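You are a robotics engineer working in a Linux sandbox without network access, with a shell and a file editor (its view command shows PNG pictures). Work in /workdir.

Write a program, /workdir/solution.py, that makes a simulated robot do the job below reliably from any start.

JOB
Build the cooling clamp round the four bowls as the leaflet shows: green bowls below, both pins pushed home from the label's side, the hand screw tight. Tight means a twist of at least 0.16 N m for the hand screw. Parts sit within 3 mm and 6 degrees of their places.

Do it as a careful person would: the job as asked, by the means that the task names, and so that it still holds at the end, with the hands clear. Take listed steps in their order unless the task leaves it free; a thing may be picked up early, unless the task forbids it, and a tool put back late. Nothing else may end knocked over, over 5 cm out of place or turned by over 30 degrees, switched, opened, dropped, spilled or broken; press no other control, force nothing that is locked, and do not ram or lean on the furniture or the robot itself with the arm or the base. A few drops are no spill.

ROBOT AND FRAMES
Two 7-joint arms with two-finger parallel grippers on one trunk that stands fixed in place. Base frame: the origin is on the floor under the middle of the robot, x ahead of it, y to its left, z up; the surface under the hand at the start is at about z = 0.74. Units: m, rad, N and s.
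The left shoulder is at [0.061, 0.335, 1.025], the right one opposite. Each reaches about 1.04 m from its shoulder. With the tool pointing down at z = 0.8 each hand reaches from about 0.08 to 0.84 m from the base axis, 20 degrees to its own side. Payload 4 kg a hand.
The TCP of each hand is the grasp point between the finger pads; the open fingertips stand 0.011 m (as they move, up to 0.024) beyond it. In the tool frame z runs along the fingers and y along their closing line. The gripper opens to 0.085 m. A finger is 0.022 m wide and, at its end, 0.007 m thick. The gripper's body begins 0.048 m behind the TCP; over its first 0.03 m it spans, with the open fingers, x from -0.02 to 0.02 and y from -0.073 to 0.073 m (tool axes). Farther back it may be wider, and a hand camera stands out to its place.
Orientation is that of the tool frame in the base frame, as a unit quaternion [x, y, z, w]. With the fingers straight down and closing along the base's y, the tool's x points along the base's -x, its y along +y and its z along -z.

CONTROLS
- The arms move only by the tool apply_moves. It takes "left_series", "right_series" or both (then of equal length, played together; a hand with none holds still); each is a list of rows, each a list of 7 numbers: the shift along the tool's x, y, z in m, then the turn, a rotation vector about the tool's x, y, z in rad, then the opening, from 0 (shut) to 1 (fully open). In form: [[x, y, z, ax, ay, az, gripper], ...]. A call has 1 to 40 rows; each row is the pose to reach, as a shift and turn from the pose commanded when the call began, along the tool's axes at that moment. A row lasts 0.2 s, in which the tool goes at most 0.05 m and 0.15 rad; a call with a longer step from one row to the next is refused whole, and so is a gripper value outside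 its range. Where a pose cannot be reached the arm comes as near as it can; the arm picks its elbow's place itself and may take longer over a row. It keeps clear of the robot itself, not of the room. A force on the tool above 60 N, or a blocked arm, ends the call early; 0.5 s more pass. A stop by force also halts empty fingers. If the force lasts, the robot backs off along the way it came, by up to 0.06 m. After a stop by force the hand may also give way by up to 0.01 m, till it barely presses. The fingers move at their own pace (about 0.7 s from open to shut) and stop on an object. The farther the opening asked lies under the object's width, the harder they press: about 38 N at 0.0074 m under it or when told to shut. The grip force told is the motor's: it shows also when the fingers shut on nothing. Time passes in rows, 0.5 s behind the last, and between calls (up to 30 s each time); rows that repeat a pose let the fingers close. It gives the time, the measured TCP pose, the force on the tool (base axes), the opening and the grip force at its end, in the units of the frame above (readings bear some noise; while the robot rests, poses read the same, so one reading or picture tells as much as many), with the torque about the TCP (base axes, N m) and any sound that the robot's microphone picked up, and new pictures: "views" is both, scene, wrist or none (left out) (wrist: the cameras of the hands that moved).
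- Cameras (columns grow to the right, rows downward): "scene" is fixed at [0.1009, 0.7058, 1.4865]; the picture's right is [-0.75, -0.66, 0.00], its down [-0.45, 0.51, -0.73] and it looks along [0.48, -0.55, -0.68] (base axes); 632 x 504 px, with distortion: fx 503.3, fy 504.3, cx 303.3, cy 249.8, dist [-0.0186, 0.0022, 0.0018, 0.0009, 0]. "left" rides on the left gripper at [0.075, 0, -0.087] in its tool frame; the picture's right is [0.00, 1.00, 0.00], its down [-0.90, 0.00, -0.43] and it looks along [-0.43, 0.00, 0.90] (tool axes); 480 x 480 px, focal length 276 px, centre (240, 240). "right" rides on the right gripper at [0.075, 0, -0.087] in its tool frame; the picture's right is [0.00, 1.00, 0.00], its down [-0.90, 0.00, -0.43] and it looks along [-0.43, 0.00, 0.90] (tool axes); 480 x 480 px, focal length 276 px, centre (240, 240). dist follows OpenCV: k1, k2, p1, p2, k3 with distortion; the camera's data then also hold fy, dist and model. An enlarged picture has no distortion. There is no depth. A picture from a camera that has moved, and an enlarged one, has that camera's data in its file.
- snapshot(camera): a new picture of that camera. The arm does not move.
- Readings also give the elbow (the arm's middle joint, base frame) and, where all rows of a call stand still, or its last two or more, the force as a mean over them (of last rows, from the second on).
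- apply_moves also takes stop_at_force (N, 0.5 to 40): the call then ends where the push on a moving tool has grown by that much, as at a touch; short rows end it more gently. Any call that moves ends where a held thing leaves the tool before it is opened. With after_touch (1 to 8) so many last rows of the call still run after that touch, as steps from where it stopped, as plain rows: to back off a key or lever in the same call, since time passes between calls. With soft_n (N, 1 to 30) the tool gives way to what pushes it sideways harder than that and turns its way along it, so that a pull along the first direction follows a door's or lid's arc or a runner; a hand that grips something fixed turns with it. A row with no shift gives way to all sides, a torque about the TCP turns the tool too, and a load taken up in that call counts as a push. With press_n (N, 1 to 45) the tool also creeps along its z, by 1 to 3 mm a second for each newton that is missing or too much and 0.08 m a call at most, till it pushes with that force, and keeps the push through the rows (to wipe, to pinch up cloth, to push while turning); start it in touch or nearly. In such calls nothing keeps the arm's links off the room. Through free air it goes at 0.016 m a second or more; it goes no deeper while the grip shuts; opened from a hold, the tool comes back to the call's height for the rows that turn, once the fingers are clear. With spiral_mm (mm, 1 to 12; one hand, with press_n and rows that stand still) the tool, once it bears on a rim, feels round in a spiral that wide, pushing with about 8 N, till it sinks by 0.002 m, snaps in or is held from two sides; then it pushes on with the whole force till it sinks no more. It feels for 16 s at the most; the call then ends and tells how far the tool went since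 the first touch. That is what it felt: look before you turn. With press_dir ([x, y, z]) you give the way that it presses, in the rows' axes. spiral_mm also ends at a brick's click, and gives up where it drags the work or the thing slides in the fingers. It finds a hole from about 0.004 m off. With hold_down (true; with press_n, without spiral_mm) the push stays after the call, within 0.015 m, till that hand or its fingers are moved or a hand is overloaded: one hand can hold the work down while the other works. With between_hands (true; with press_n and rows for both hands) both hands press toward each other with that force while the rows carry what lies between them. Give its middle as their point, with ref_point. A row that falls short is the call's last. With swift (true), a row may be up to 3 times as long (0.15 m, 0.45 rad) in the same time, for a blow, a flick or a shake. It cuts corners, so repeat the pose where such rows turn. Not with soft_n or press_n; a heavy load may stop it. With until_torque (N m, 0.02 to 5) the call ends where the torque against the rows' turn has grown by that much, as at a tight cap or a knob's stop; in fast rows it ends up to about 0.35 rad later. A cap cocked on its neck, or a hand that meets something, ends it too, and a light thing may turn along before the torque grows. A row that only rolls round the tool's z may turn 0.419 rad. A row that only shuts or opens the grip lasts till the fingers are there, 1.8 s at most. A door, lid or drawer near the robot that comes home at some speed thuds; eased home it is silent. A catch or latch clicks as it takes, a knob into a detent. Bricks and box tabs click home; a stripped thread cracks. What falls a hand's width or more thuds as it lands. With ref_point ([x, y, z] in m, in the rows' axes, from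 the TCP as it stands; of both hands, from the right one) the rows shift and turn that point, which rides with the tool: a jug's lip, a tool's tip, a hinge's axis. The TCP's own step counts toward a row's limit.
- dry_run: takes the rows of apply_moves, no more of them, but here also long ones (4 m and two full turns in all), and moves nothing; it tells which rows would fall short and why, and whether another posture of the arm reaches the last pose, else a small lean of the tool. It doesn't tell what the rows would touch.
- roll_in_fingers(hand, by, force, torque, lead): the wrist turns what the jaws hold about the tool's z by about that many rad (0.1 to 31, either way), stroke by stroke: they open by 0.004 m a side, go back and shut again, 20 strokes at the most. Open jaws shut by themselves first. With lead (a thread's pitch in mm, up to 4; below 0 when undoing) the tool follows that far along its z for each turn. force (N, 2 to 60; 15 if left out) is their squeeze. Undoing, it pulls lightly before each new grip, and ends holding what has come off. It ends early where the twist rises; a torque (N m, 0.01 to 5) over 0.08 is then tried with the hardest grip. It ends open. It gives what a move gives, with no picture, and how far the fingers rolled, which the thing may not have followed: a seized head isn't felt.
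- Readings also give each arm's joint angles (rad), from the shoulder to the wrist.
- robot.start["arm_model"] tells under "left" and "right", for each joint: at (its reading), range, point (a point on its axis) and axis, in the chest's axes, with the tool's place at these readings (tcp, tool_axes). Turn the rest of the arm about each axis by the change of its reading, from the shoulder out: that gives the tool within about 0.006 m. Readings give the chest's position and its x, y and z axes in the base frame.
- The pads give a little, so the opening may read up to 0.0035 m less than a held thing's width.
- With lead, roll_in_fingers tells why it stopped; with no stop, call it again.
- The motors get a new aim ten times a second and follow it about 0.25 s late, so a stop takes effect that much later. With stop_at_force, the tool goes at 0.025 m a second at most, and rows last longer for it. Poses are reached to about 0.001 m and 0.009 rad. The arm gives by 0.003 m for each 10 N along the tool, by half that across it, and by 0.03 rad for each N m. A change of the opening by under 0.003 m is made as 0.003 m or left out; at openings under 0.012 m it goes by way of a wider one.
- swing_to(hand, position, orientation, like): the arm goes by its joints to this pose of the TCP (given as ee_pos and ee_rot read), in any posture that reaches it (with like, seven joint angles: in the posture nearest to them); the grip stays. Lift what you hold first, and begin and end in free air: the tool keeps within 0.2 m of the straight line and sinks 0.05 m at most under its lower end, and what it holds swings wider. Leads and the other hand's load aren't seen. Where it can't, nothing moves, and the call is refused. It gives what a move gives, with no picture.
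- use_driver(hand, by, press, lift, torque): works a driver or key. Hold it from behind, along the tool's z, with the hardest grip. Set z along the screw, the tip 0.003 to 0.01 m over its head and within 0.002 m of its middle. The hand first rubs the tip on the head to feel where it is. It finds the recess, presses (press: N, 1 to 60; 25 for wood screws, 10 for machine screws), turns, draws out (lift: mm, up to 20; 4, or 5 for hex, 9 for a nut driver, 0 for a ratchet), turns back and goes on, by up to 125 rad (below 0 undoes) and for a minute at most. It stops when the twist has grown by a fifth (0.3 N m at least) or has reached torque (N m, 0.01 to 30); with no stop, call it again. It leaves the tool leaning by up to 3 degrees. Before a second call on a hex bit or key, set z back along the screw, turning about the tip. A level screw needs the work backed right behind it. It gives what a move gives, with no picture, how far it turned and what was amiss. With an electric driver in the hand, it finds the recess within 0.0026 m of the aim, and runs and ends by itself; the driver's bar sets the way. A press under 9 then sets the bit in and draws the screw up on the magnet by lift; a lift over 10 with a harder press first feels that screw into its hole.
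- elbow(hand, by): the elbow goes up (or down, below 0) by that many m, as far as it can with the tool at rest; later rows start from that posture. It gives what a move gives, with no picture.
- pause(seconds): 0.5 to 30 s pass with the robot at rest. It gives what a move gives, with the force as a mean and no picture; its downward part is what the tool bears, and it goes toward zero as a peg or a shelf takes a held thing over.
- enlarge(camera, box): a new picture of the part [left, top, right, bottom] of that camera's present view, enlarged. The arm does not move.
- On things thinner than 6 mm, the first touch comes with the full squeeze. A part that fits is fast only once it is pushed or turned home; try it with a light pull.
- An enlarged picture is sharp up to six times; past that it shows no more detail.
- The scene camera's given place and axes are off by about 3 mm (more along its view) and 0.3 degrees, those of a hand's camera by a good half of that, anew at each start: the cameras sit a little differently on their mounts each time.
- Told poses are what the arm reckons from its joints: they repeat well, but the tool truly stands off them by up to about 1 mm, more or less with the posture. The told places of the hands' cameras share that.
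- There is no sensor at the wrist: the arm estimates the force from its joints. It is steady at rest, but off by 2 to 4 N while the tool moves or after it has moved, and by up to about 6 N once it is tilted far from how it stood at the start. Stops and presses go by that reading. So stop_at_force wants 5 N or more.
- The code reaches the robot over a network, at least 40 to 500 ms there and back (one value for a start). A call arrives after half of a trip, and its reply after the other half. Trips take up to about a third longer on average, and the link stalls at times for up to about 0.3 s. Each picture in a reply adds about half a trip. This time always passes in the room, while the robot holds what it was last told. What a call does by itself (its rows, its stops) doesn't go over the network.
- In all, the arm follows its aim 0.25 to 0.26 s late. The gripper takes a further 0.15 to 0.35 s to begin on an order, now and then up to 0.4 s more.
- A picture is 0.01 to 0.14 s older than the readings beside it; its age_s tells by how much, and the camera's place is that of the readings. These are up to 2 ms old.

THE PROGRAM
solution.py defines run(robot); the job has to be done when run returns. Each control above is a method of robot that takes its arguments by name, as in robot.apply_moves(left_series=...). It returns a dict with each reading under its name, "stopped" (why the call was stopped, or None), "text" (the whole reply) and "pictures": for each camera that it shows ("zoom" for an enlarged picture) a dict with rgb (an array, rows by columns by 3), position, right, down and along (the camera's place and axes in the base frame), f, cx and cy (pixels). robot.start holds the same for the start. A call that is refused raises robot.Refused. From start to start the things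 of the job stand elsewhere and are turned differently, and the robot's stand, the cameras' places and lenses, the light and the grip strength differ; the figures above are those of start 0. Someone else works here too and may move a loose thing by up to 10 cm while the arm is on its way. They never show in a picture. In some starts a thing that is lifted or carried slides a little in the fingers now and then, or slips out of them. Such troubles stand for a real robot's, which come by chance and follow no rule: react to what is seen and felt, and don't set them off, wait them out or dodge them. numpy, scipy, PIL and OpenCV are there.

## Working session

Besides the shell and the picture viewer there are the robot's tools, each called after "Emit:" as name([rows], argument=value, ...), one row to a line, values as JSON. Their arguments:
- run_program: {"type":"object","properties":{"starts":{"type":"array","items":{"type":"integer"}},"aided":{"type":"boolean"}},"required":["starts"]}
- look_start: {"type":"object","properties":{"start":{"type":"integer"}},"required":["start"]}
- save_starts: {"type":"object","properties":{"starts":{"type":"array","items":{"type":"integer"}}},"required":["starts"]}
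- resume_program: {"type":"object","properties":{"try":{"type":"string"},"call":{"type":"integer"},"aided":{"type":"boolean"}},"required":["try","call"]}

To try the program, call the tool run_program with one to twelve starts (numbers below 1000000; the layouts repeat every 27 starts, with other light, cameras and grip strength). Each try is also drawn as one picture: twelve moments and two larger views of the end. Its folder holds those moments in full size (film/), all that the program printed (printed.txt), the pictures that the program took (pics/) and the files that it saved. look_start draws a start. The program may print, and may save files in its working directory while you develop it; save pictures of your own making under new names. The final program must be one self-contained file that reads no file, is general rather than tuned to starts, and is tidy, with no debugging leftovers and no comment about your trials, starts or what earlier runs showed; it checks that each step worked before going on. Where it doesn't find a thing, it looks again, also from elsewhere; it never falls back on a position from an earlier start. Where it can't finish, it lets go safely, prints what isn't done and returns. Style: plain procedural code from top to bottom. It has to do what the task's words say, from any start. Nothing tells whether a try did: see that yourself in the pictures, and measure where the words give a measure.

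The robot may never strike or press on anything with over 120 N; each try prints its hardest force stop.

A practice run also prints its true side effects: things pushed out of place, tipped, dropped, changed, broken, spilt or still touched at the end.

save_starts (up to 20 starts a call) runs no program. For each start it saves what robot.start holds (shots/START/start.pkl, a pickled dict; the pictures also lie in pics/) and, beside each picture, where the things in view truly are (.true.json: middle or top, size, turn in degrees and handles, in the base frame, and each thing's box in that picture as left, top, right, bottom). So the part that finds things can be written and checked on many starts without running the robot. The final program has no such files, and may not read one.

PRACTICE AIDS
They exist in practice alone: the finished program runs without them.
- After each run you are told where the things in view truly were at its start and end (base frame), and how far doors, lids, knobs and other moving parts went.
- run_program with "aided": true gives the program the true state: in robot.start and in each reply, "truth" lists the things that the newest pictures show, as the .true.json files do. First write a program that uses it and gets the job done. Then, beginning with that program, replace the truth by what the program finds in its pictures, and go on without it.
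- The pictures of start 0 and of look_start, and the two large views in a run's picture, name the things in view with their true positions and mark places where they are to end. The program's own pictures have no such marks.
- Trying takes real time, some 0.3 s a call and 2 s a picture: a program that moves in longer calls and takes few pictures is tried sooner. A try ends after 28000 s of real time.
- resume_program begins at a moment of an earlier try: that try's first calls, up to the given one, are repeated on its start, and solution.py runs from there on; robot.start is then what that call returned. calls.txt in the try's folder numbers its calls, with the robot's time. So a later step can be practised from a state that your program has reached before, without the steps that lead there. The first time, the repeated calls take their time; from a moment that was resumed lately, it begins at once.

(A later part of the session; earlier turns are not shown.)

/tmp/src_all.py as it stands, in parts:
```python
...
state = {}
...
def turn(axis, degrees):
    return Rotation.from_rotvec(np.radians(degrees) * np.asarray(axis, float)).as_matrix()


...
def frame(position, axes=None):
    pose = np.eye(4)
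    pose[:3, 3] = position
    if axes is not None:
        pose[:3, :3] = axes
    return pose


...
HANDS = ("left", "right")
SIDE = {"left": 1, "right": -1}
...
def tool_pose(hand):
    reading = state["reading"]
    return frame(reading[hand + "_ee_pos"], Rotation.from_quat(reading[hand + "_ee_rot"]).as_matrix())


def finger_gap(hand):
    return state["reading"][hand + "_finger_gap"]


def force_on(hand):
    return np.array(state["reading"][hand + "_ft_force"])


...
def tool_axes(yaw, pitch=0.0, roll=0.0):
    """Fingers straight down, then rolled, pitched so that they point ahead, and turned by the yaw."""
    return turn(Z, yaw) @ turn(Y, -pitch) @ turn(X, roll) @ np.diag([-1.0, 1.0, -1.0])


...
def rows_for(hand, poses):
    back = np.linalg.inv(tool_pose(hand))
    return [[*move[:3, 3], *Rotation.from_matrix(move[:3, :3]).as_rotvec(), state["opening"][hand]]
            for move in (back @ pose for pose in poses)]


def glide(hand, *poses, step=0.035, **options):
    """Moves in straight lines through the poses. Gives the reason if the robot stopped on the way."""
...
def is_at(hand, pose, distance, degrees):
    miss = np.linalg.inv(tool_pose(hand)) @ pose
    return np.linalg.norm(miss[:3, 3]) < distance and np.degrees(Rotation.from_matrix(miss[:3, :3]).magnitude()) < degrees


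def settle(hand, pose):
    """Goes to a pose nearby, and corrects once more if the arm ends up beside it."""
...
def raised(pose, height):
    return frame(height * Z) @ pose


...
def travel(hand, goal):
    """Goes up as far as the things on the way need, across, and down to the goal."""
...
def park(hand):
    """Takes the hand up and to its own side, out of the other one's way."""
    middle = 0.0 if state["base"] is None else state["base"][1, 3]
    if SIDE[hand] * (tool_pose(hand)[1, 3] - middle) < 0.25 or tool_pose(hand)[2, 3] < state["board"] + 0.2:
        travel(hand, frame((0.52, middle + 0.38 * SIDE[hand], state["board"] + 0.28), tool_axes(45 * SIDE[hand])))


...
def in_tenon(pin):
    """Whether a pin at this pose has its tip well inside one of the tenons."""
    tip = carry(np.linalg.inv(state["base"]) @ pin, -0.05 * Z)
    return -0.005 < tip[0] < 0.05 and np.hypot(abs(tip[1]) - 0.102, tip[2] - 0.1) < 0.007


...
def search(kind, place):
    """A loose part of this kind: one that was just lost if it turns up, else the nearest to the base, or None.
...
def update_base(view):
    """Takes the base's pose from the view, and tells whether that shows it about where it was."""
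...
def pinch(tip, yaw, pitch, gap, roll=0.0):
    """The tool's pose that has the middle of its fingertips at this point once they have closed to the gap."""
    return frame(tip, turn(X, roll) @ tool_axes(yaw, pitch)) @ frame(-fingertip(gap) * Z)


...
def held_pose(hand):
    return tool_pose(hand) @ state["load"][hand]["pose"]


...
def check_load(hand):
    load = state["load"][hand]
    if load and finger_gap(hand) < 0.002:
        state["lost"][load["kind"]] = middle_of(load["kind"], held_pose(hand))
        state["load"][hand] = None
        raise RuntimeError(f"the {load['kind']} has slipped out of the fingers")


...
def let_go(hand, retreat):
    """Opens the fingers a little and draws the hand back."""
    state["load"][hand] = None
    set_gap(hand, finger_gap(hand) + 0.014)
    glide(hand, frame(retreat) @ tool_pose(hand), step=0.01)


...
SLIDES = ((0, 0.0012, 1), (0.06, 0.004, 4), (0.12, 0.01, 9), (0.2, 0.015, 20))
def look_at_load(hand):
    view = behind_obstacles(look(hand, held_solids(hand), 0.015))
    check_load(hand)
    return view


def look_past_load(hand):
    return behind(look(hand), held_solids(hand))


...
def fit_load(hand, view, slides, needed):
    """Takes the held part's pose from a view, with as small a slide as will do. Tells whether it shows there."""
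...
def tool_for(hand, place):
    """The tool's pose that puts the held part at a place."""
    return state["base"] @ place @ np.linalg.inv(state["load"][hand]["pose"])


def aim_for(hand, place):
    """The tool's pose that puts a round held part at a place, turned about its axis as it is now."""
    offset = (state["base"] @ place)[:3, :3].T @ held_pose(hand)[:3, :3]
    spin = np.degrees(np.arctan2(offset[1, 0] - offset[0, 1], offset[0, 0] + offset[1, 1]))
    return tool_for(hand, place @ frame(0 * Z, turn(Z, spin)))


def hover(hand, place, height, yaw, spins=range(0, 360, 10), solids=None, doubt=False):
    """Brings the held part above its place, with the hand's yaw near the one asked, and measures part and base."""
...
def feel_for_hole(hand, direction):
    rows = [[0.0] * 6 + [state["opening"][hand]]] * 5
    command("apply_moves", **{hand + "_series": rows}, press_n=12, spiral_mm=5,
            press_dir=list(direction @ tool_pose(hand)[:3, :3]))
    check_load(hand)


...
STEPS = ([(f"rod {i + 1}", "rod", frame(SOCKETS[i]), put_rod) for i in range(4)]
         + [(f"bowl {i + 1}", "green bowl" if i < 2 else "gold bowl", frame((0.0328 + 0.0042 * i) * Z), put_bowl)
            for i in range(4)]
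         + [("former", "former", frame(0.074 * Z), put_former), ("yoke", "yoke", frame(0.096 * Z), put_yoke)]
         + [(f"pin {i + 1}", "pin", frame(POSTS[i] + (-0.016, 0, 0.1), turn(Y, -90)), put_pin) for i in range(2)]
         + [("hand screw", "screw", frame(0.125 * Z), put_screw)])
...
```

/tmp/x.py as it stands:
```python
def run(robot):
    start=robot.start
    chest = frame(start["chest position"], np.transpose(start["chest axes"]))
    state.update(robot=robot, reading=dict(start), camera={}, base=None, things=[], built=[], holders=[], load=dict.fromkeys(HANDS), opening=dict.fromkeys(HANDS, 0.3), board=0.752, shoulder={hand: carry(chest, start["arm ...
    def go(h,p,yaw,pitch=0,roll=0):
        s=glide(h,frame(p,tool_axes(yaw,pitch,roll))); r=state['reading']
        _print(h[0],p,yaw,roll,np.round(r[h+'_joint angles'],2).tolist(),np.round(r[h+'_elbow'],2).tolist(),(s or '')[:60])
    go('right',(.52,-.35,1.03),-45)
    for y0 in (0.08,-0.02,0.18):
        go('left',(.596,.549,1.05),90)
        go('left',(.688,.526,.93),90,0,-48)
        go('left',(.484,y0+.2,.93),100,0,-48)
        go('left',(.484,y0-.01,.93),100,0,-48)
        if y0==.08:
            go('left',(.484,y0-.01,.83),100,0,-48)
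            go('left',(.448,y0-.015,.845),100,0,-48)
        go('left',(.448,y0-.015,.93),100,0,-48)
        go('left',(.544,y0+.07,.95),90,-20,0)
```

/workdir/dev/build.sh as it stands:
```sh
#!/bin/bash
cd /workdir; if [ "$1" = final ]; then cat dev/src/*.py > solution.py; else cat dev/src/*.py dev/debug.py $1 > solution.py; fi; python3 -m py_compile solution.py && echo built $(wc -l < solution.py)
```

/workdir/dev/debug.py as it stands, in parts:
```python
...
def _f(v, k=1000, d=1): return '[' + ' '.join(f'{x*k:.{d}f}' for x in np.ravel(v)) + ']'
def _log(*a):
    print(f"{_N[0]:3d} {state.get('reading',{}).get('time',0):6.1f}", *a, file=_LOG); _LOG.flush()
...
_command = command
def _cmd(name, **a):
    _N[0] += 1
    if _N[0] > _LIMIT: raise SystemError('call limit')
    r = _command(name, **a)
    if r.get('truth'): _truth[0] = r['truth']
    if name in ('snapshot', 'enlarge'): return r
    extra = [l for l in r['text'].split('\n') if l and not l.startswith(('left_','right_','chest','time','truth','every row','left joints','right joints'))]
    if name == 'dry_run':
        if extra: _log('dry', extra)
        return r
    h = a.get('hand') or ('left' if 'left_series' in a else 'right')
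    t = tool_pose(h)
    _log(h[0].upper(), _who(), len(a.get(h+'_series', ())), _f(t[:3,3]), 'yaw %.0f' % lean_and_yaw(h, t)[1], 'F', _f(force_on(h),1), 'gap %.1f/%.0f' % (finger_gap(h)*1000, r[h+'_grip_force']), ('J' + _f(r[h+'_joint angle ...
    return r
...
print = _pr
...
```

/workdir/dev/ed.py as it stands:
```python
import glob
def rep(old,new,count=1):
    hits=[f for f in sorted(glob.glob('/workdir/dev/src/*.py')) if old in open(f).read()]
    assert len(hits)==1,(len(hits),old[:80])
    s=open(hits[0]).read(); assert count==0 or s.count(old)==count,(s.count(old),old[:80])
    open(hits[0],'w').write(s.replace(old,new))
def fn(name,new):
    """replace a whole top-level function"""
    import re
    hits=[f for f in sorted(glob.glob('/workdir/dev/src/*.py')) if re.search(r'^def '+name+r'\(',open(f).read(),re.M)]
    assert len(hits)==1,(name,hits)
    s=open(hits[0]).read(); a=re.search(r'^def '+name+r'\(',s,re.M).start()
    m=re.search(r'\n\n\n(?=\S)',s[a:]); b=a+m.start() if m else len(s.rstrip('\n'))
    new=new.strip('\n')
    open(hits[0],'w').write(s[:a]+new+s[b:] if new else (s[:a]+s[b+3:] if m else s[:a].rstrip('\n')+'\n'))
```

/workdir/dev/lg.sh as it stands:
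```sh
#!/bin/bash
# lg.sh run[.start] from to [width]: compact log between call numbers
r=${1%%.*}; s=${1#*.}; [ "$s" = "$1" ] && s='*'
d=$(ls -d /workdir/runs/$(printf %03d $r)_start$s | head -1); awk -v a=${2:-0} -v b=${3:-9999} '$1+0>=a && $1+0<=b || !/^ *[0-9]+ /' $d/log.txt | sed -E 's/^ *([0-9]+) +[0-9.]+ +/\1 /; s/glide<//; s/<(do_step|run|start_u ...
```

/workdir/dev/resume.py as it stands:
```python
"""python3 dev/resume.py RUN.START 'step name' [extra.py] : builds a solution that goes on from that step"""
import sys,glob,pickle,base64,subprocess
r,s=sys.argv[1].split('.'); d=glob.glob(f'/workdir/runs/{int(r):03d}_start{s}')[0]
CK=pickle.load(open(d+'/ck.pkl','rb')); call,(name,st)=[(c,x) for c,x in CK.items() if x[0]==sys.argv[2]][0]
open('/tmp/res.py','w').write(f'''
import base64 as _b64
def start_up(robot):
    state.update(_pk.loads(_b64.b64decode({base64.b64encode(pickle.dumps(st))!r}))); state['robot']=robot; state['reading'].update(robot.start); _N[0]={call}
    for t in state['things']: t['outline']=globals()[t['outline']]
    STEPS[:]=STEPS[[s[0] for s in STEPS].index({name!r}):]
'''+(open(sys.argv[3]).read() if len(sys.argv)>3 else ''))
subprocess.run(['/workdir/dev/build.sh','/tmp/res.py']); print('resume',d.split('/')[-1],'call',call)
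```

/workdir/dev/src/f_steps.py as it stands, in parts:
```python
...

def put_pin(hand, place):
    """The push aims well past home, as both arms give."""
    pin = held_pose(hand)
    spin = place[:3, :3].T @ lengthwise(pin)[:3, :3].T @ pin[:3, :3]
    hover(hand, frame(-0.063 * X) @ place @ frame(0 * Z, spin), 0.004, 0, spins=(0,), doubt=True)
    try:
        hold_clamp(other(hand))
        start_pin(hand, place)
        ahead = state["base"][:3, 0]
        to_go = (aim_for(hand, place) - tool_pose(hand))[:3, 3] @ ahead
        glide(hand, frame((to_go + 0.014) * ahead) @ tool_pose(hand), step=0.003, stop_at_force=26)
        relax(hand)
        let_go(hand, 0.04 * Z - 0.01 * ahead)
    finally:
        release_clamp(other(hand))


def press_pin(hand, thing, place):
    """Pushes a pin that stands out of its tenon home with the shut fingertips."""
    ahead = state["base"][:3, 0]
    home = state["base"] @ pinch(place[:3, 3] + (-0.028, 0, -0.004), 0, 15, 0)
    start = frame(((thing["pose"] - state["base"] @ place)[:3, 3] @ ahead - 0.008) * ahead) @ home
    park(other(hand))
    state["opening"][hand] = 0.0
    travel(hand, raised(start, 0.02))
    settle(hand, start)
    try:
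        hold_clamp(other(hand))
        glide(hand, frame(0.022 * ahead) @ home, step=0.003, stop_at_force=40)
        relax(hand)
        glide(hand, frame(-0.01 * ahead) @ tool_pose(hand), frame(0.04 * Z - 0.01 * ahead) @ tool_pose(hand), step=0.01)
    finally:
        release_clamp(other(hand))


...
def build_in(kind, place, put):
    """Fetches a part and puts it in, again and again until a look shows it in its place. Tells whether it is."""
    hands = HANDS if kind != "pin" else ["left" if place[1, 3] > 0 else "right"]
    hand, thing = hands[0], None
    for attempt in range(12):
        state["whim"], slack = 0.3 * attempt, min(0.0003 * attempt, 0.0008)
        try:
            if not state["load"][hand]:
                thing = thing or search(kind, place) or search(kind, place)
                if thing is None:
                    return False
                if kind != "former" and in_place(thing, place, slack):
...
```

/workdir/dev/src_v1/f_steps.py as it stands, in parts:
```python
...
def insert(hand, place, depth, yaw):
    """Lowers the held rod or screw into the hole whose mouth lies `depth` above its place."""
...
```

```bash
cd /workdir && grep "===== pin\|===== hand" runs/021_start8/log.txt; a=$(grep "===== pin 1" runs/021_start8/log.txt | head -1 | awk '{print $1}'); dev/lg.sh 21.8 $((a+14)) $((a+135)) 170 | grep -v "travel<\|travel \|fit base\|dry" | sed -E 's/<build_in//; s/!! .*stopped in row ([0-9]+).*/STOP\1/' | cut -c1-150
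```

```text
476  854.8 ===== pin 1
543  986.1 ===== pin 2
860 1659.5 ===== hand screw
490 R set_gap<fetch 4 [481.9 -4.5 779.6] yaw 0 F [-1.3 -0.2 0.7] gap 12.8/32  
491 R lift 7 [481.9 -4.9 819.3] yaw 0 F [-1.1 0.1 -0.6] gap 0/26  STOP7
491 PRINT Trying again: the pin has slipped out of the fingers.
494 fit pin measure<take_stock<search v [149] sup 0.79 moved [-0.3 0.7 1.6] 4.6deg tilt 86.9 err [-0.9 -0.3 -4.4] truth [516 -5 767] y-92 t0
494 fit pin measure<take_stock<search v [149] sup 0.84 moved [0.4 0.6 1.9] 1.0deg tilt 86 err [-0.5 0.3 -2.7] truth [516 -5 767] y-92 t0
497 fit pin measure<survey<search v [150] sup 0.89 moved [0 0.1 0.9] 7.6deg tilt 93.6 err [-0.5 0.7 0.3] truth [516 -5 767] y-92 t0
497 fit pin measure<survey<search v [150] sup 0.86 moved [-0.1 0 0.8] 2.2deg tilt 95.8 err [-0.6 0.7 1.7] truth [516 -5 767] y-92 t0
500 fit pin measure<survey<search v [150, 151] sup 0.85 moved [0 0.3 -0.5] 2.4deg tilt 95.8 err [-0.6 1.7 1.2] truth [516 -5 767] y-92 t0
500 fit pin measure<survey<search v [150, 151] sup 0.89 moved [0.1 0 -0.3] 2.7deg tilt 93.1 err [-0.5 1.7 0.1] truth [516 -5 767] y-92 t0
505 fit pin measure<fetch v [153] sup 0.91 moved [2.1 -0.7 -1.3] 1.8deg tilt 93.1 err [1.7 0.5 -1.3] truth [516 -5 767] y-92 t0
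505 fit pin measure<fetch v [152, 153] sup 0.91 moved [-1.1 -0.1 1.2] 1.1deg tilt 92 err [0.6 0.5 -0.3] truth [516 -5 767] y-92 t0
506 R fetch 4 [461.7 -2.5 815.4] yaw -2 F [-0.9 -0.8 1.1] gap 27.2/0  
507 R settle<fetch 2 [464.6 -3 808.5] yaw -2 F [-1 -0.4 -0.8] gap 27.2/0  
508 R fetch 9 [478.5 -4 780.3] yaw -2 F [-0.7 -1.1 0.2] gap 27.2/0  
509 R set_gap<fetch 4 [478.6 -3.9 780.7] yaw -2 F [-0.6 -1.2 0.4] gap 12.8/32  
510 R lift 7 [478.6 -4 820.1] yaw -2 F [-1.8 -0.3 -1.7] gap 12.8/32  
518 fit pin fit_load<measure_load<hover v [156] sup 0.90 moved [-1.4 -0.1 1] 0.9deg tilt 89.4 err [-0.6 0.5 -0] truth [481 78 868] y-90 t2
518 fit pin fit_load<measure_load<hover v [156] sup 0.90 moved [-1.3 -0 1.1] 1.4deg tilt 88.6 err [-0.6 0.4 -0.1] truth [481 78 868] y-90 t2
519 fit pin fit_load<measure_load<hover v [157] sup 0.90 moved [0.8 -0 0.1] 0.9deg tilt 88.6 err [0.2 0.3 -0.1] truth [481 78 868] y-90 t2
519 fit pin fit_load<measure_load<hover v [157] sup 0.93 moved [2.8 0.1 -0.9] 0.7deg tilt 88.9 err [2.1 0.4 -1.1] truth [481 78 868] y-90 t2
521 L settle<hold_clamp 2 [543.2 191.2 890.2] yaw 90 F [0.2 -0.2 0.7] gap 52.4/0  
522 L settle<hold_clamp 2 [545 191.7 890.7] yaw 90 F [-0.1 -0.1 0.9] gap 52.4/0  
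523 L hold_clamp 7 [544.9 190.7 869.8] yaw 90 F [1.2 0.1 0.4] gap 52.4/0  
524 L set_gap<hold_clamp 4 [544.8 190.8 869.9] yaw 90 F [-0.1 0.1 0.3] gap 32/32  
525 L hold_clamp 8 [544.7 190.9 869.2] yaw 90 F [-1.7 2.5 27] gap 32/33  
526 R settle<start_pin 3 [455.3 78.9 877] yaw -0 F [-2.1 0.2 0.1] gap 12.8/32  
527 fit pin fit_load<start_pin v [158] sup 0.89 moved [0.2 0.2 -0.2] 0.2deg tilt 90.1 err [-0.2 -0.1 0.2] truth [493 79 863] y-90 t0
529 R settle<start_pin 2 [460.2 78.2 876.7] yaw -0 F [-2.1 -0.3 -0.3] gap 12.8/32  
530 R settle<start_pin 2 [460.3 78.5 875.3] yaw -0 F [-1.9 -1.1 0.1] gap 12.8/32  
531 R start_pin 8 [474.5 79.2 876.5] yaw -1 F [-1.1 -0.9 -0.9] gap 12.8/31  STOP8
533 R put_pin 17 [514.4 79.8 875.9] yaw -1 F [-15 -4 2.3] gap 12.8/32  
534 R relax 4 [514.4 79.6 875.7] yaw -0 F [-4 1.4 -2.4] gap 12.8/32  
535 R set_gap<let_go 4 [515.6 77.9 876.9] yaw -1 F [-0.9 -0.9 -1.1] gap 26.9/0  
536 R let_go 6 [506.1 77.9 916.9] yaw -1 F [-0.1 -0.6 -0.9] gap 26.9/0  
537 L set_gap<release_clamp 4 [548.7 191.9 868.3] yaw 90 F [-0.7 -1.2 0.7] gap 51.7/0  
538 L release_clamp 6 [545.2 190.5 908] yaw 90 F [-0.5 -1.5 -1.6] gap 51.7/0  
543 fit pin measure<inspect v [162] sup 0.89 moved [-0.5 0.9 -0.2] 2.0deg tilt 90.5 err [0.1 0.3 -0.3] truth [551 79 862] y-91 t1
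543 fit pin measure<inspect v [162] sup 0.43 moved [2.1 1.2 -0.7] 2.0deg tilt 90.1 err [-5.3 0.3 -0.9] truth [551 79 862] y-91 t1
543 fit pin measure<inspect v [162] sup 0.21 moved [-1.8 1.3 -0.1] 1.2deg tilt 90 err [-17.1 0.4 -0.3] truth [551 79 862] y-91 t1
543 fit pin measure<inspect v [162] sup 0.26 moved [-0.1 -1.6 -0.4] 1.9deg tilt 90 err [-23.4 -2.9 -0.6] truth [551 79 862] y-91 t1
543 fit pin measure<inspect v [162] sup 0.53 moved [-3.8 -1.1 -0.1] 2.3deg tilt 89.8 err [-35.1 -2.7 -0.4] truth [551 79 862] y-91 t1
543 ===== result pin 1 True
543 ===== pin 2
546 fit pin measure<search v [164] sup 0.86 moved [0.7 0.2 0.6] 0.2deg tilt 90.1 err [0.8 1.1 -0.9] truth [519 -70 767] y-90 t0
553 fit pin measure<fetch v [166] sup 0.96 moved [-0.2 -0.5 -1.2] 0.2deg tilt 90.2 err [0.6 0.5 -2.1] truth [519 -70 767] y-90 t0
553 fit pin measure<fetch v [165, 166] sup 0.96 moved [-0.6 0 1.6] 0.6deg tilt 89.6 err [0 0.6 -0.7] truth [519 -70 767] y-90 t0
554 R fetch 4 [486.6 -69.4 826.7] yaw -0 F [-0.4 -1.1 0] gap 27.5/0  
555 R settle<fetch 2 [485.8 -69.5 818.9] yaw 0 F [-1.4 -1.3 0.9] gap 27.5/0  
556 R settle<fetch 2 [486.6 -68.9 819] yaw 0 F [-1 -1.7 0.9] gap 27.5/0  
557 R fetch 10 [486.7 -69.3 786.8] yaw 0 F [-1.4 -2.3 1.2] gap 27.5/0  
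558 R set_gap<fetch 4 [486.8 -69.3 787] yaw 0 F [-1.4 -2.1 1.3] gap 12.8/32  
559 R lift 7 [486.2 -69.4 826.7] yaw 0 F [-0.4 -1.6 -0.9] gap 12.8/32  
562 R lower<set_down 18 [596.1 -60.6 778.4] yaw 0 F [-0.9 -0.7 1.2] gap 12.8/32  STOP17
563 R set_gap<let_go<set_down 4 [596.2 -60.5 778.4] yaw 0 F [-0.6 -0.5 0.8] gap 26.4/0  
564 R let_go<set_down 6 [595.8 -60.4 828.9] yaw 0 F [0.7 -0.8 -1.1] gap 26.4/0  
567 fit pin measure<take_stock<search v [168] sup 0.84 moved [0 0.4 8.8] 5.1deg tilt 86.4 err [0.6 0.2 0.2] truth [629 -60 757] y-90 t4
567 fit pin measure<take_stock<search v [168] sup 0.84 moved [-0.1 0.1 1.2] 0.4deg tilt 85.9 err [0.5 0.4 1.3] truth [629 -60 757] y-90 t4
570 fit pin measure<survey<search v [169] sup 0.91 moved [-0.7 -0.5 -4.1] 11.8deg tilt 97.7 err [-0.3 -0.1 0.4] truth [629 -60 757] y-90 t4
570 fit pin measure<survey<search v [169] sup 0.93 moved [0.2 -0 2.5] 0.2deg tilt 97.5 err [-0.1 -0.1 2.9] truth [629 -60 757] y-90 t4
573 fit pin measure<survey<search v [169, 170] sup 0.71 moved [0.3 0.5 2] 4.8deg tilt 93.7 err [0.3 1.1 3.8] truth [629 -60 757] y-90 t4
573 fit pin measure<survey<search v [169, 170] sup 0.72 moved [0 0 0] tilt 93.7 err [0.3 1.1 3.8] truth [629 -60 757] y-90 t4
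580 fit pin measure<fetch v [172] sup 0.77 moved [1.1 -1 -1.4] 1.8deg tilt 93.3 err [1.4 -0.4 2.4] truth [629 -60 757] y-90 t4
580 fit pin measure<fetch v [171, 172] sup 0.75 moved [-0.6 -0.4 1.1] 1.5deg tilt 91.8 err [0.9 -0.9 3.1] truth [629 -60 757] y-90 t4
581 L fetch 4 [591.6 -60.1 817.1] yaw -1 F [1.2 -0.1 0.5] gap 26.9/0  
582 L settle<fetch 2 [591.4 -60.6 808.8] yaw -1 F [0.5 -1.3 1.3] gap 26.9/0  
583 L settle<fetch 2 [592.4 -60.4 809] yaw -0 F [0.8 -1.6 0.7] gap 26.9/0  
584 L fetch 9 [597.5 -60.7 778.3] yaw -0 F [1.4 -2.1 1.9] gap 26.9/0  
585 L set_gap<fetch 4 [597.4 -60.6 778.7] yaw -0 F [1.6 -1.7 1.7] gap 12.8/32  
586 L lift 7 [597.2 -60.2 818.3] yaw -0 F [1.2 -0.4 0.9] gap 12.8/32  
594 fit pin fit_load<measure_load<hover v [175] sup 0.45 moved [0.5 0 -0.3] 0.4deg tilt 89.7 err [1 0.4 2.1] truth [485 281 862] y-89 t6
594 fit pin fit_load<measure_load<hover v [175] sup 0.87 moved [-1.2 -0 -0.5] 4.9deg tilt 85 err [-0.6 0.4 0.6] truth [485 281 862] y-89 t6
594 fit pin fit_load<measure_load<hover v [175] sup 0.93 moved [0.7 0 -0.6] 5.3deg tilt 84.6 err [1.2 0.5 0.4] truth [485 281 862] y-89 t6
595 fit pin fit_load<measure_load<hover v [176] sup 0.96 moved [1.6 0.2 0.2] 0.8deg tilt 84.3 err [1 0.6 0.6] truth [485 281 862] y-89 t6
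597 R settle<hold_clamp 2 [550.3 170.2 890.4] yaw -88 F [-0.9 0.1 1.2] gap 52.4/0  
598 R hold_clamp 7 [550.2 170.4 870.3] yaw -88 F [-0.3 0.4 2.1] gap 52.4/0  
599 R set_gap<hold_clamp 4 [550 170.5 870.5] yaw -88 F [-0.7 1 1.8] gap 32/32  
600 R hold_clamp 8 [549.9 170.3 870.1] yaw -89 F [-4.7 -6.1 23.8] gap 32/32  
601 L settle<start_pin 2 [461.5 280.2 881.4] yaw 1 F [0.3 -0.5 0.1] gap 12.8/32  
602 L settle<start_pin 2 [461.1 280 881.5] yaw 2 F [0.3 -0.5 -0.1] gap 12.8/32  
603 fit pin fit_load<start_pin v [177] sup 0.98 moved [0.7 0.1 -0.5] 0.2deg tilt 89.9 err [1 0.3 -0.2] truth [495 281 863] y-88 t0
605 L settle<start_pin 2 [465.4 281.3 881.1] yaw 2 F [1.3 0.3 0.1] gap 12.8/31  
606 L settle<start_pin 2 [465.9 280 880.7] yaw 1 F [1.6 -0.4 0.8] gap 12.8/32  
607 L start_pin 8 [476.2 280.7 880.8] yaw 1 F [-2.3 -0.5 1] gap 12.8/32  STOP6
609 L put_pin 18 [517.1 282.6 879.1] yaw 2 F [-16.7 -1.3 2.9] gap 12.8/32  
610 L relax 4 [517.1 282.6 879] yaw 2 F [-5.3 -0.2 -2.8] gap 12.8/32  
611 L set_gap<let_go 4 [517.2 282.6 878.9] yaw 2 F [0.2 -0.4 0.7] gap 26.9/0  
```

```bash
cd /workdir && python3 - <<'E'
import glob,re
for d in sorted(glob.glob('runs/0*')):
    try: L=open(d+'/log.txt').read().split('\n')
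    except: continue
    out=[]; step=''; 
    for i,l in enumerate(L):
        if '=====' in l and 'result' not in l: step=l.split('=====')[1].strip()
        if 'slipped' in l and 'PRINT' in l:
            inj=any('INJECT drop' in x for x in L[max(0,i-8):i])
            m=[x for x in L[max(0,i-6):i] if re.search(r' [LR] ',x)]
            w=m[-1].split()[3].replace('glide<','') if m else ''
            p=re.search(r'\[[^\]]*\]',m[-1]).group(0) if m else ''
            out.append(f"{step}{' INJ' if inj else ''} {w[:24]} {p}")
    n=[l for l in L if l.strip()][-1].split()[0]
    print(d[5:],n,'last:',step,'|',' ; '.join(o for o in out if 'INJ' not in o)[:260])
E
```

```text
015_start0 21 last: rod 1 | 
016_start0 217 last: bowl 2 | 
017_start1 226 last: bowl 2 | 
017_start2 122 last: rod 3 | 
018_start1 21 last:  | 
019_start1 483 last: tightening | 
019_start2 487 last: tightening | 
019_start3 420 last: left pin | 
019_start4 461 last: tightening | 
020_start10 1026 last: hand screw | pin 1 travel<park [519.8 429.9 1032.8]
020_start11 661 last: hand screw | pin 1 travel<park [521.2 458.7 1032.4]
020_start12 1331 last: hand screw | pin 1 travel<hover [507.3 -31.2 879.6] ; pin 1 travel<park [519.5 467.8 1032.0]
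020_start13 1080 last: hand screw | pin 1 travel<park [520.2 413.4 1032.3]
020_start14 964 last: hand screw | 
020_start17 869 last: hand screw | pin 1 travel<park [518.7 509.5 1032.3]
020_start3 701 last: pin 1 | yoke lift<build_in [711.3 189.2 815.4]
020_start5 979 last: hand screw | pin 1 travel<park [522.2 461.0 1031.3]
020_start6 831 last: hand screw | 
020_start7 708 last: pin 1 | 
020_start8 1087 last: hand screw | 
020_start9 1034 last: hand screw | 
021_start1 458 last: rod 4 | rod 1 lower<thread_on [577.4 39.8 852.7]
021_start10 638 last: hand screw | 
021_start12 673 last: hand screw | 
021_start13 647 last: pin 2 | pin 2 lift<build_in [596.1 -210.5 810.3]
021_start14 338 last: yoke | 
021_start15 252 last: rod 2 | 
021_start16 729 last: pin 2 | 
021_start17 491 last: former | 
021_start18 723 last: pin 2 | 
021_start2 358 last: rod 4 | 
021_start4 541 last: bowl 4 | 
021_start8 918 last: hand screw | pin 1 lift<build_in [481.9 -4.9 819.3] ; pin 2 lift<build_in [533.3 285.5 913.3] ; pin 2 lift<build_in [550.6 288.0 913.6]
```

```bash
cd /workdir && cp -r dev/src dev/src_v3 && python3 - <<'E'
import sys; sys.path.insert(0,'dev')
from ed import *
fn('hold_clamp','''
def back_up_yoke(place):
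    """Sets the left hand's fingers against the far side of the yoke, astride the spot where the pin comes out."""
    fork = state["base"] @ frame((0.0275, *place[1:3, 3]), tool_axes(180, 0, 30)) @ frame(-0.003 * Z)
    beside = frame(0.005 * state["base"][:3, 0]) @ fork
    state["opening"]["left"] = 0.013 / 0.085
    travel("left", raised(beside, 0.04))
    settle("left", raised(beside, 0.025))
    glide("left", beside, step=0.004, stop_at_force=10)
    if not is_at("left", beside, 0.003, 3):
        raise RuntimeError("the left hand does not get behind the yoke")
    settle("left", fork)
''')
fn('release_clamp','''
def leave_yoke():
    aside = frame(0.008 * state["base"][:3, 0]) @ tool_pose("left")
    glide("left", aside, raised(aside, 0.05), step=0.012)
    park("left")


def squeeze(*stages):
    """Moves the hands toward each other along the pin. A stage is how far the right and the left hand go in it.

    The arms give like springs, so to go a little farther than the parts allow is to push harder.
    """
    ends = np.cumsum([(0, 0), *stages], axis=0)
    path = np.vstack([np.linspace(a, b, 2 + int(np.abs(b - a).max() / 0.003))[1:] for a, b in zip(ends, ends[1:])])
    rows = {hand + "_series": rows_for(hand, [frame(-SIDE[hand] * way * state["base"][:3, 0]) @ tool_pose(hand)
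                                              for way in [*ways, ways[-1]]])
            for hand, ways in zip(("right", "left"), path.T)}
    command("apply_moves", **rows)


def drive_pin(distance, give):
    """Pushes the pin in by the distance and then against its seat, and takes the load off again."""
    squeeze((0.008, 0.008), (distance, 0), (give - 0.008, give - 0.008))
    squeeze((-give, -give))
''')
fn('start_pin','''
def start_pin(place):
    """Lines the held pin up and pushes it with little force, until its tip is seen to be in the tenon."""
    for attempt in range(4):
        settle("right", aim_for("right", frame((-0.052, 0, 0.001)) @ place))
        if attempt == 3 or not fit_load("right", look_at_load("right"), SLIDES[:1], 0.6):
            raise RuntimeError("the pin does not go into the tenon")
        update_base(look_past_load("right"))
        settle("right", aim_for("right", frame(-0.047 * X) @ place))
        if attempt:
            glide("right", aim_for("right", frame(-0.036 * X) @ place), step=0.003, stop_at_force=6)
            feel_for_hole("right", state["base"][:3, 0])
        squeeze((0.009, 0), (0.008, 0.008), (0.008, 0))
        squeeze((-0.006, -0.008))
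        check_load("right")
        if update_base(look_past_load("right")):
            fit_load("right", look_at_load("right"), SLIDES[:3], 0.6)
            if in_tenon(held_pose("right")):
                return
        glide("right", frame(-0.015 * state["base"][:3, 0]) @ tool_pose("right"), step=0.003)
''')
fn('put_pin','''
def put_pin(hand, place):
    """Pushes the pin in as far as the grip holds, and then home with the fingertips."""
    fingers = tool_axes(0, 25, 15)[:, 2]
    spin = max(range(0, 360, 3), key=lambda spin: tool_for(hand, place @ frame(0 * Z, turn(Z, spin)))[:3, 2] @ fingers)
    hover(hand, frame(-0.063 * X) @ place, 0.004, 0, spins=[spin], doubt=True)
    try:
        back_up_yoke(place)
        start_pin(place)
        drive_pin((aim_for(hand, place) - tool_pose(hand))[:3, 3] @ state["base"][:3, 0], 0.01)
        let_go(hand, 0.03 * Z)
        press_home(place)
    finally:
        leave_yoke()
''')
fn('press_pin','''
def press_home(place):
    """Feels for the head of a pin that is in its tenon with the shut fingertips, and presses it home."""
    ahead = state["base"][:3, 0]
    home = state["base"] @ pinch(place[:3, 3] + (-0.0285, 0, -0.004), 0, 15, 0)
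    start = frame(-0.046 * ahead) @ home
    state["opening"]["right"] = 0.0
    glide("right", raised(start, 0.03), raised(start, 0.025), step=0.012)
    settle("right", start)
    glide("right", home, step=0.004, stop_at_force=6)
    drive_pin((home - tool_pose("right"))[:3, 3] @ ahead, 0.022)
    away = frame(-0.01 * ahead) @ tool_pose("right")
    glide("right", away, raised(away, 0.04), step=0.01)


def press_pin(place):
    park("left")
    travel("right", state["base"] @ frame(place[:3, 3] + (-0.08, 0, 0.05), tool_axes(0, 15)))
    try:
        back_up_yoke(place)
        press_home(place)
    finally:
        leave_yoke()
''')
rep('''    hands = HANDS if kind != "pin" else ["left" if place[1, 3] > 0 else "right"]
''','''    hands = HANDS if kind != "pin" else ["right"]
''')
rep("press_pin(hand, thing, place)","press_pin(place)")
s=open('dev/debug.py').read()
s=s.replace('''    return r
command = _cmd''','''    if 'left_series' in a and 'right_series' in a:
        _log('R', '(both)', _f(tool_pose('right')[:3,3]), 'F', _f(force_on('right'),1), 'gap %.1f' % (finger_gap('right')*1000))
        if _SPY:
            _N[0] += 1; T = _command('snapshot', camera='scene').get('truth') or []
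            _log('   truth', [(t['name'][-4:], _f(t['centre'],1000,0), t['yaw'], t['tilt']) for t in T if t['name'] in ('clamp base', 'locking pin')])
    return r
_SPY = False
command = _cmd''')
open('dev/debug.py','w').write(s)
open('/tmp/x.py','w').write('''
_SPY = True
STEPS[:] = STEPS[:-1]
def tighten_screw(): return False
''')
E
python3 dev/resume.py 21.12 'pin 1' /tmp/x.py
```

```text
built 1790
resume 021_start12 call 425
```

Emit:
resume_program(try="021_start12", call=425, aided=true)

```text
start 12: the program ran to its end; ended at 810 s after 0 calls; force stops 0; side effects: none; picture: runs/022_start12/film.png
truly, at the start (base frame, m): guide rod middle [0.735, -0.095, 0.789], turned -90.0 degrees; guide rod middle [0.735, -0.15, 0.789], turned -90.0 degrees; guide rod middle [0.735, -0.205, 0.789], turned -90.0 degrees; guide rod middle [0.735, -0.26, 0.789], turned -90.0 degrees; green foil bowl middle [0.759, 0.471, 0.769], turned -153.0 degrees; green foil bowl middle [0.465, 0.311, 0.769], turned 1.0 degrees; gold foil bowl middle [0.702, 0.297, 0.769], turned -90.0 degrees; gold foil bowl middle [0.519, 0.548, 0.765], turned 164.0 degrees; wooden former middle [0.625, -0.17, 0.78], turned -90.0 degrees; yoke bar middle [0.71, 0.08, 0.759], turned -90.0 degrees; locking pin middle [0.519, -0.105, 0.767], turned -90.0 degrees; locking pin middle [0.519, -0.17, 0.767], turned -90.0 degrees; hand screw middle [0.505, -0.25, 0.777], turned 90.0 degrees; clamp base middle [0.545, 0.08, 0.815], turned -90.0 degrees; clamp parts board middle [0.62, 0.08, 0.759], turned -90.0 degrees; cooling clamp leaflet middle [0.89, 0.08, 0.873], turned -90.0 degrees
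truly, at the end (base frame, m): guide rod middle [0.596, 0.029, 0.799], turned -80.0 degrees; guide rod middle [0.597, 0.132, 0.799], turned -100.0 degrees; guide rod middle [0.493, 0.132, 0.799], turned -90.0 degrees; guide rod middle [0.494, 0.028, 0.799], turned -90.0 degrees; green foil bowl middle [0.547, 0.08, 0.783], turned -146.0 degrees; green foil bowl middle [0.547, 0.08, 0.779], turned -54.0 degrees; gold foil bowl middle [0.547, 0.08, 0.787], turned -57.0 degrees; gold foil bowl middle [0.546, 0.08, 0.791], turned -180.0 degrees; wooden former middle [0.546, 0.079, 0.806], turned -90.0 degrees; yoke bar middle [0.544, 0.08, 0.851], turned -90.0 degrees; locking pin middle [0.519, -0.105, 0.767], turned -90.0 degrees; locking pin middle [0.519, -0.17, 0.767], turned -90.0 degrees; hand screw middle [0.505, -0.25, 0.777], turned 90.0 degrees; clamp base middle [0.545, 0.08, 0.815], turned -90.0 degrees; clamp parts board middle [0.62, 0.08, 0.759], turned -90.0 degrees; cooling clamp leaflet middle [0.89, 0.08, 0.873], turned -90.0 degrees
Traceback (most recent call last):
  File "solution.py", line 1776, in run
    try: _run(robot)
         ~~~~^^^^^^^
  File "solution.py", line 1683, in run
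    if not build_in(kind, place, put):
           ~~~~~~~~^^^^^^^^^^^^^^^^^^
  File "solution.py", line 1761, in _bi
    name = STEPS[len(state['built'])][0]
           ~~~~~^^^^^^^^^^^^^^^^^^^^^
IndexError: list index out of range
```

```bash
cd /workdir && sed -i "s/name = STEPS\[len(state\['built'\])\]\[0\]/name = next(s[0] for s in STEPS if s[2] is place)/" dev/debug.py && python3 dev/resume.py 21.12 'pin 1' /tmp/x.py
```

```text
built 1790
resume 021_start12 call 425
```

Emit:
resume_program(try="021_start12", call=425, aided=true)

```text
start 12: the program ran to its end; ended at 1093 s after 135 calls; force stops 0; side effects: none; picture: runs/023_start12/film.png
truly, at the start (base frame, m): guide rod middle [0.735, -0.095, 0.789], turned -90.0 degrees; guide rod middle [0.735, -0.15, 0.789], turned -90.0 degrees; guide rod middle [0.735, -0.205, 0.789], turned -90.0 degrees; guide rod middle [0.735, -0.26, 0.789], turned -90.0 degrees; green foil bowl middle [0.759, 0.471, 0.769], turned -153.0 degrees; green foil bowl middle [0.465, 0.311, 0.769], turned 1.0 degrees; gold foil bowl middle [0.702, 0.297, 0.769], turned -90.0 degrees; gold foil bowl middle [0.519, 0.548, 0.765], turned 164.0 degrees; wooden former middle [0.625, -0.17, 0.78], turned -90.0 degrees; yoke bar middle [0.71, 0.08, 0.759], turned -90.0 degrees; locking pin middle [0.519, -0.105, 0.767], turned -90.0 degrees; locking pin middle [0.519, -0.17, 0.767], turned -90.0 degrees; hand screw middle [0.505, -0.25, 0.777], turned 90.0 degrees; clamp base middle [0.545, 0.08, 0.815], turned -90.0 degrees; clamp parts board middle [0.62, 0.08, 0.759], turned -90.0 degrees; cooling clamp leaflet middle [0.89, 0.08, 0.873], turned -90.0 degrees
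truly, at the end (base frame, m): guide rod middle [0.598, 0.032, 0.799], turned -79.0 degrees; guide rod middle [0.597, 0.135, 0.799], turned -99.0 degrees; guide rod middle [0.494, 0.134, 0.799], turned -89.0 degrees; guide rod middle [0.495, 0.03, 0.799], turned -89.0 degrees; green foil bowl middle [0.548, 0.083, 0.783], turned -145.0 degrees; green foil bowl middle [0.547, 0.083, 0.779], turned -54.0 degrees; gold foil bowl middle [0.547, 0.082, 0.787], turned -57.0 degrees; gold foil bowl middle [0.547, 0.082, 0.791], turned -179.0 degrees; wooden former middle [0.547, 0.081, 0.806], turned -89.0 degrees; yoke bar middle [0.545, 0.082, 0.851], turned -90.0 degrees; locking pin middle [0.546, -0.019, 0.862], turned -93.0 degrees; locking pin middle [0.544, 0.185, 0.862], turned -93.0 degrees; hand screw middle [0.505, -0.25, 0.777], turned 90.0 degrees
The pin is not quite in its place.
Trying again: the left hand does not get behind the yoke.
Not done: rod 3, rod 4, bowl 1, bowl 2, bowl 3, bowl 4, former, yoke, pin 1, pin 2, tightening the hand screw.
```

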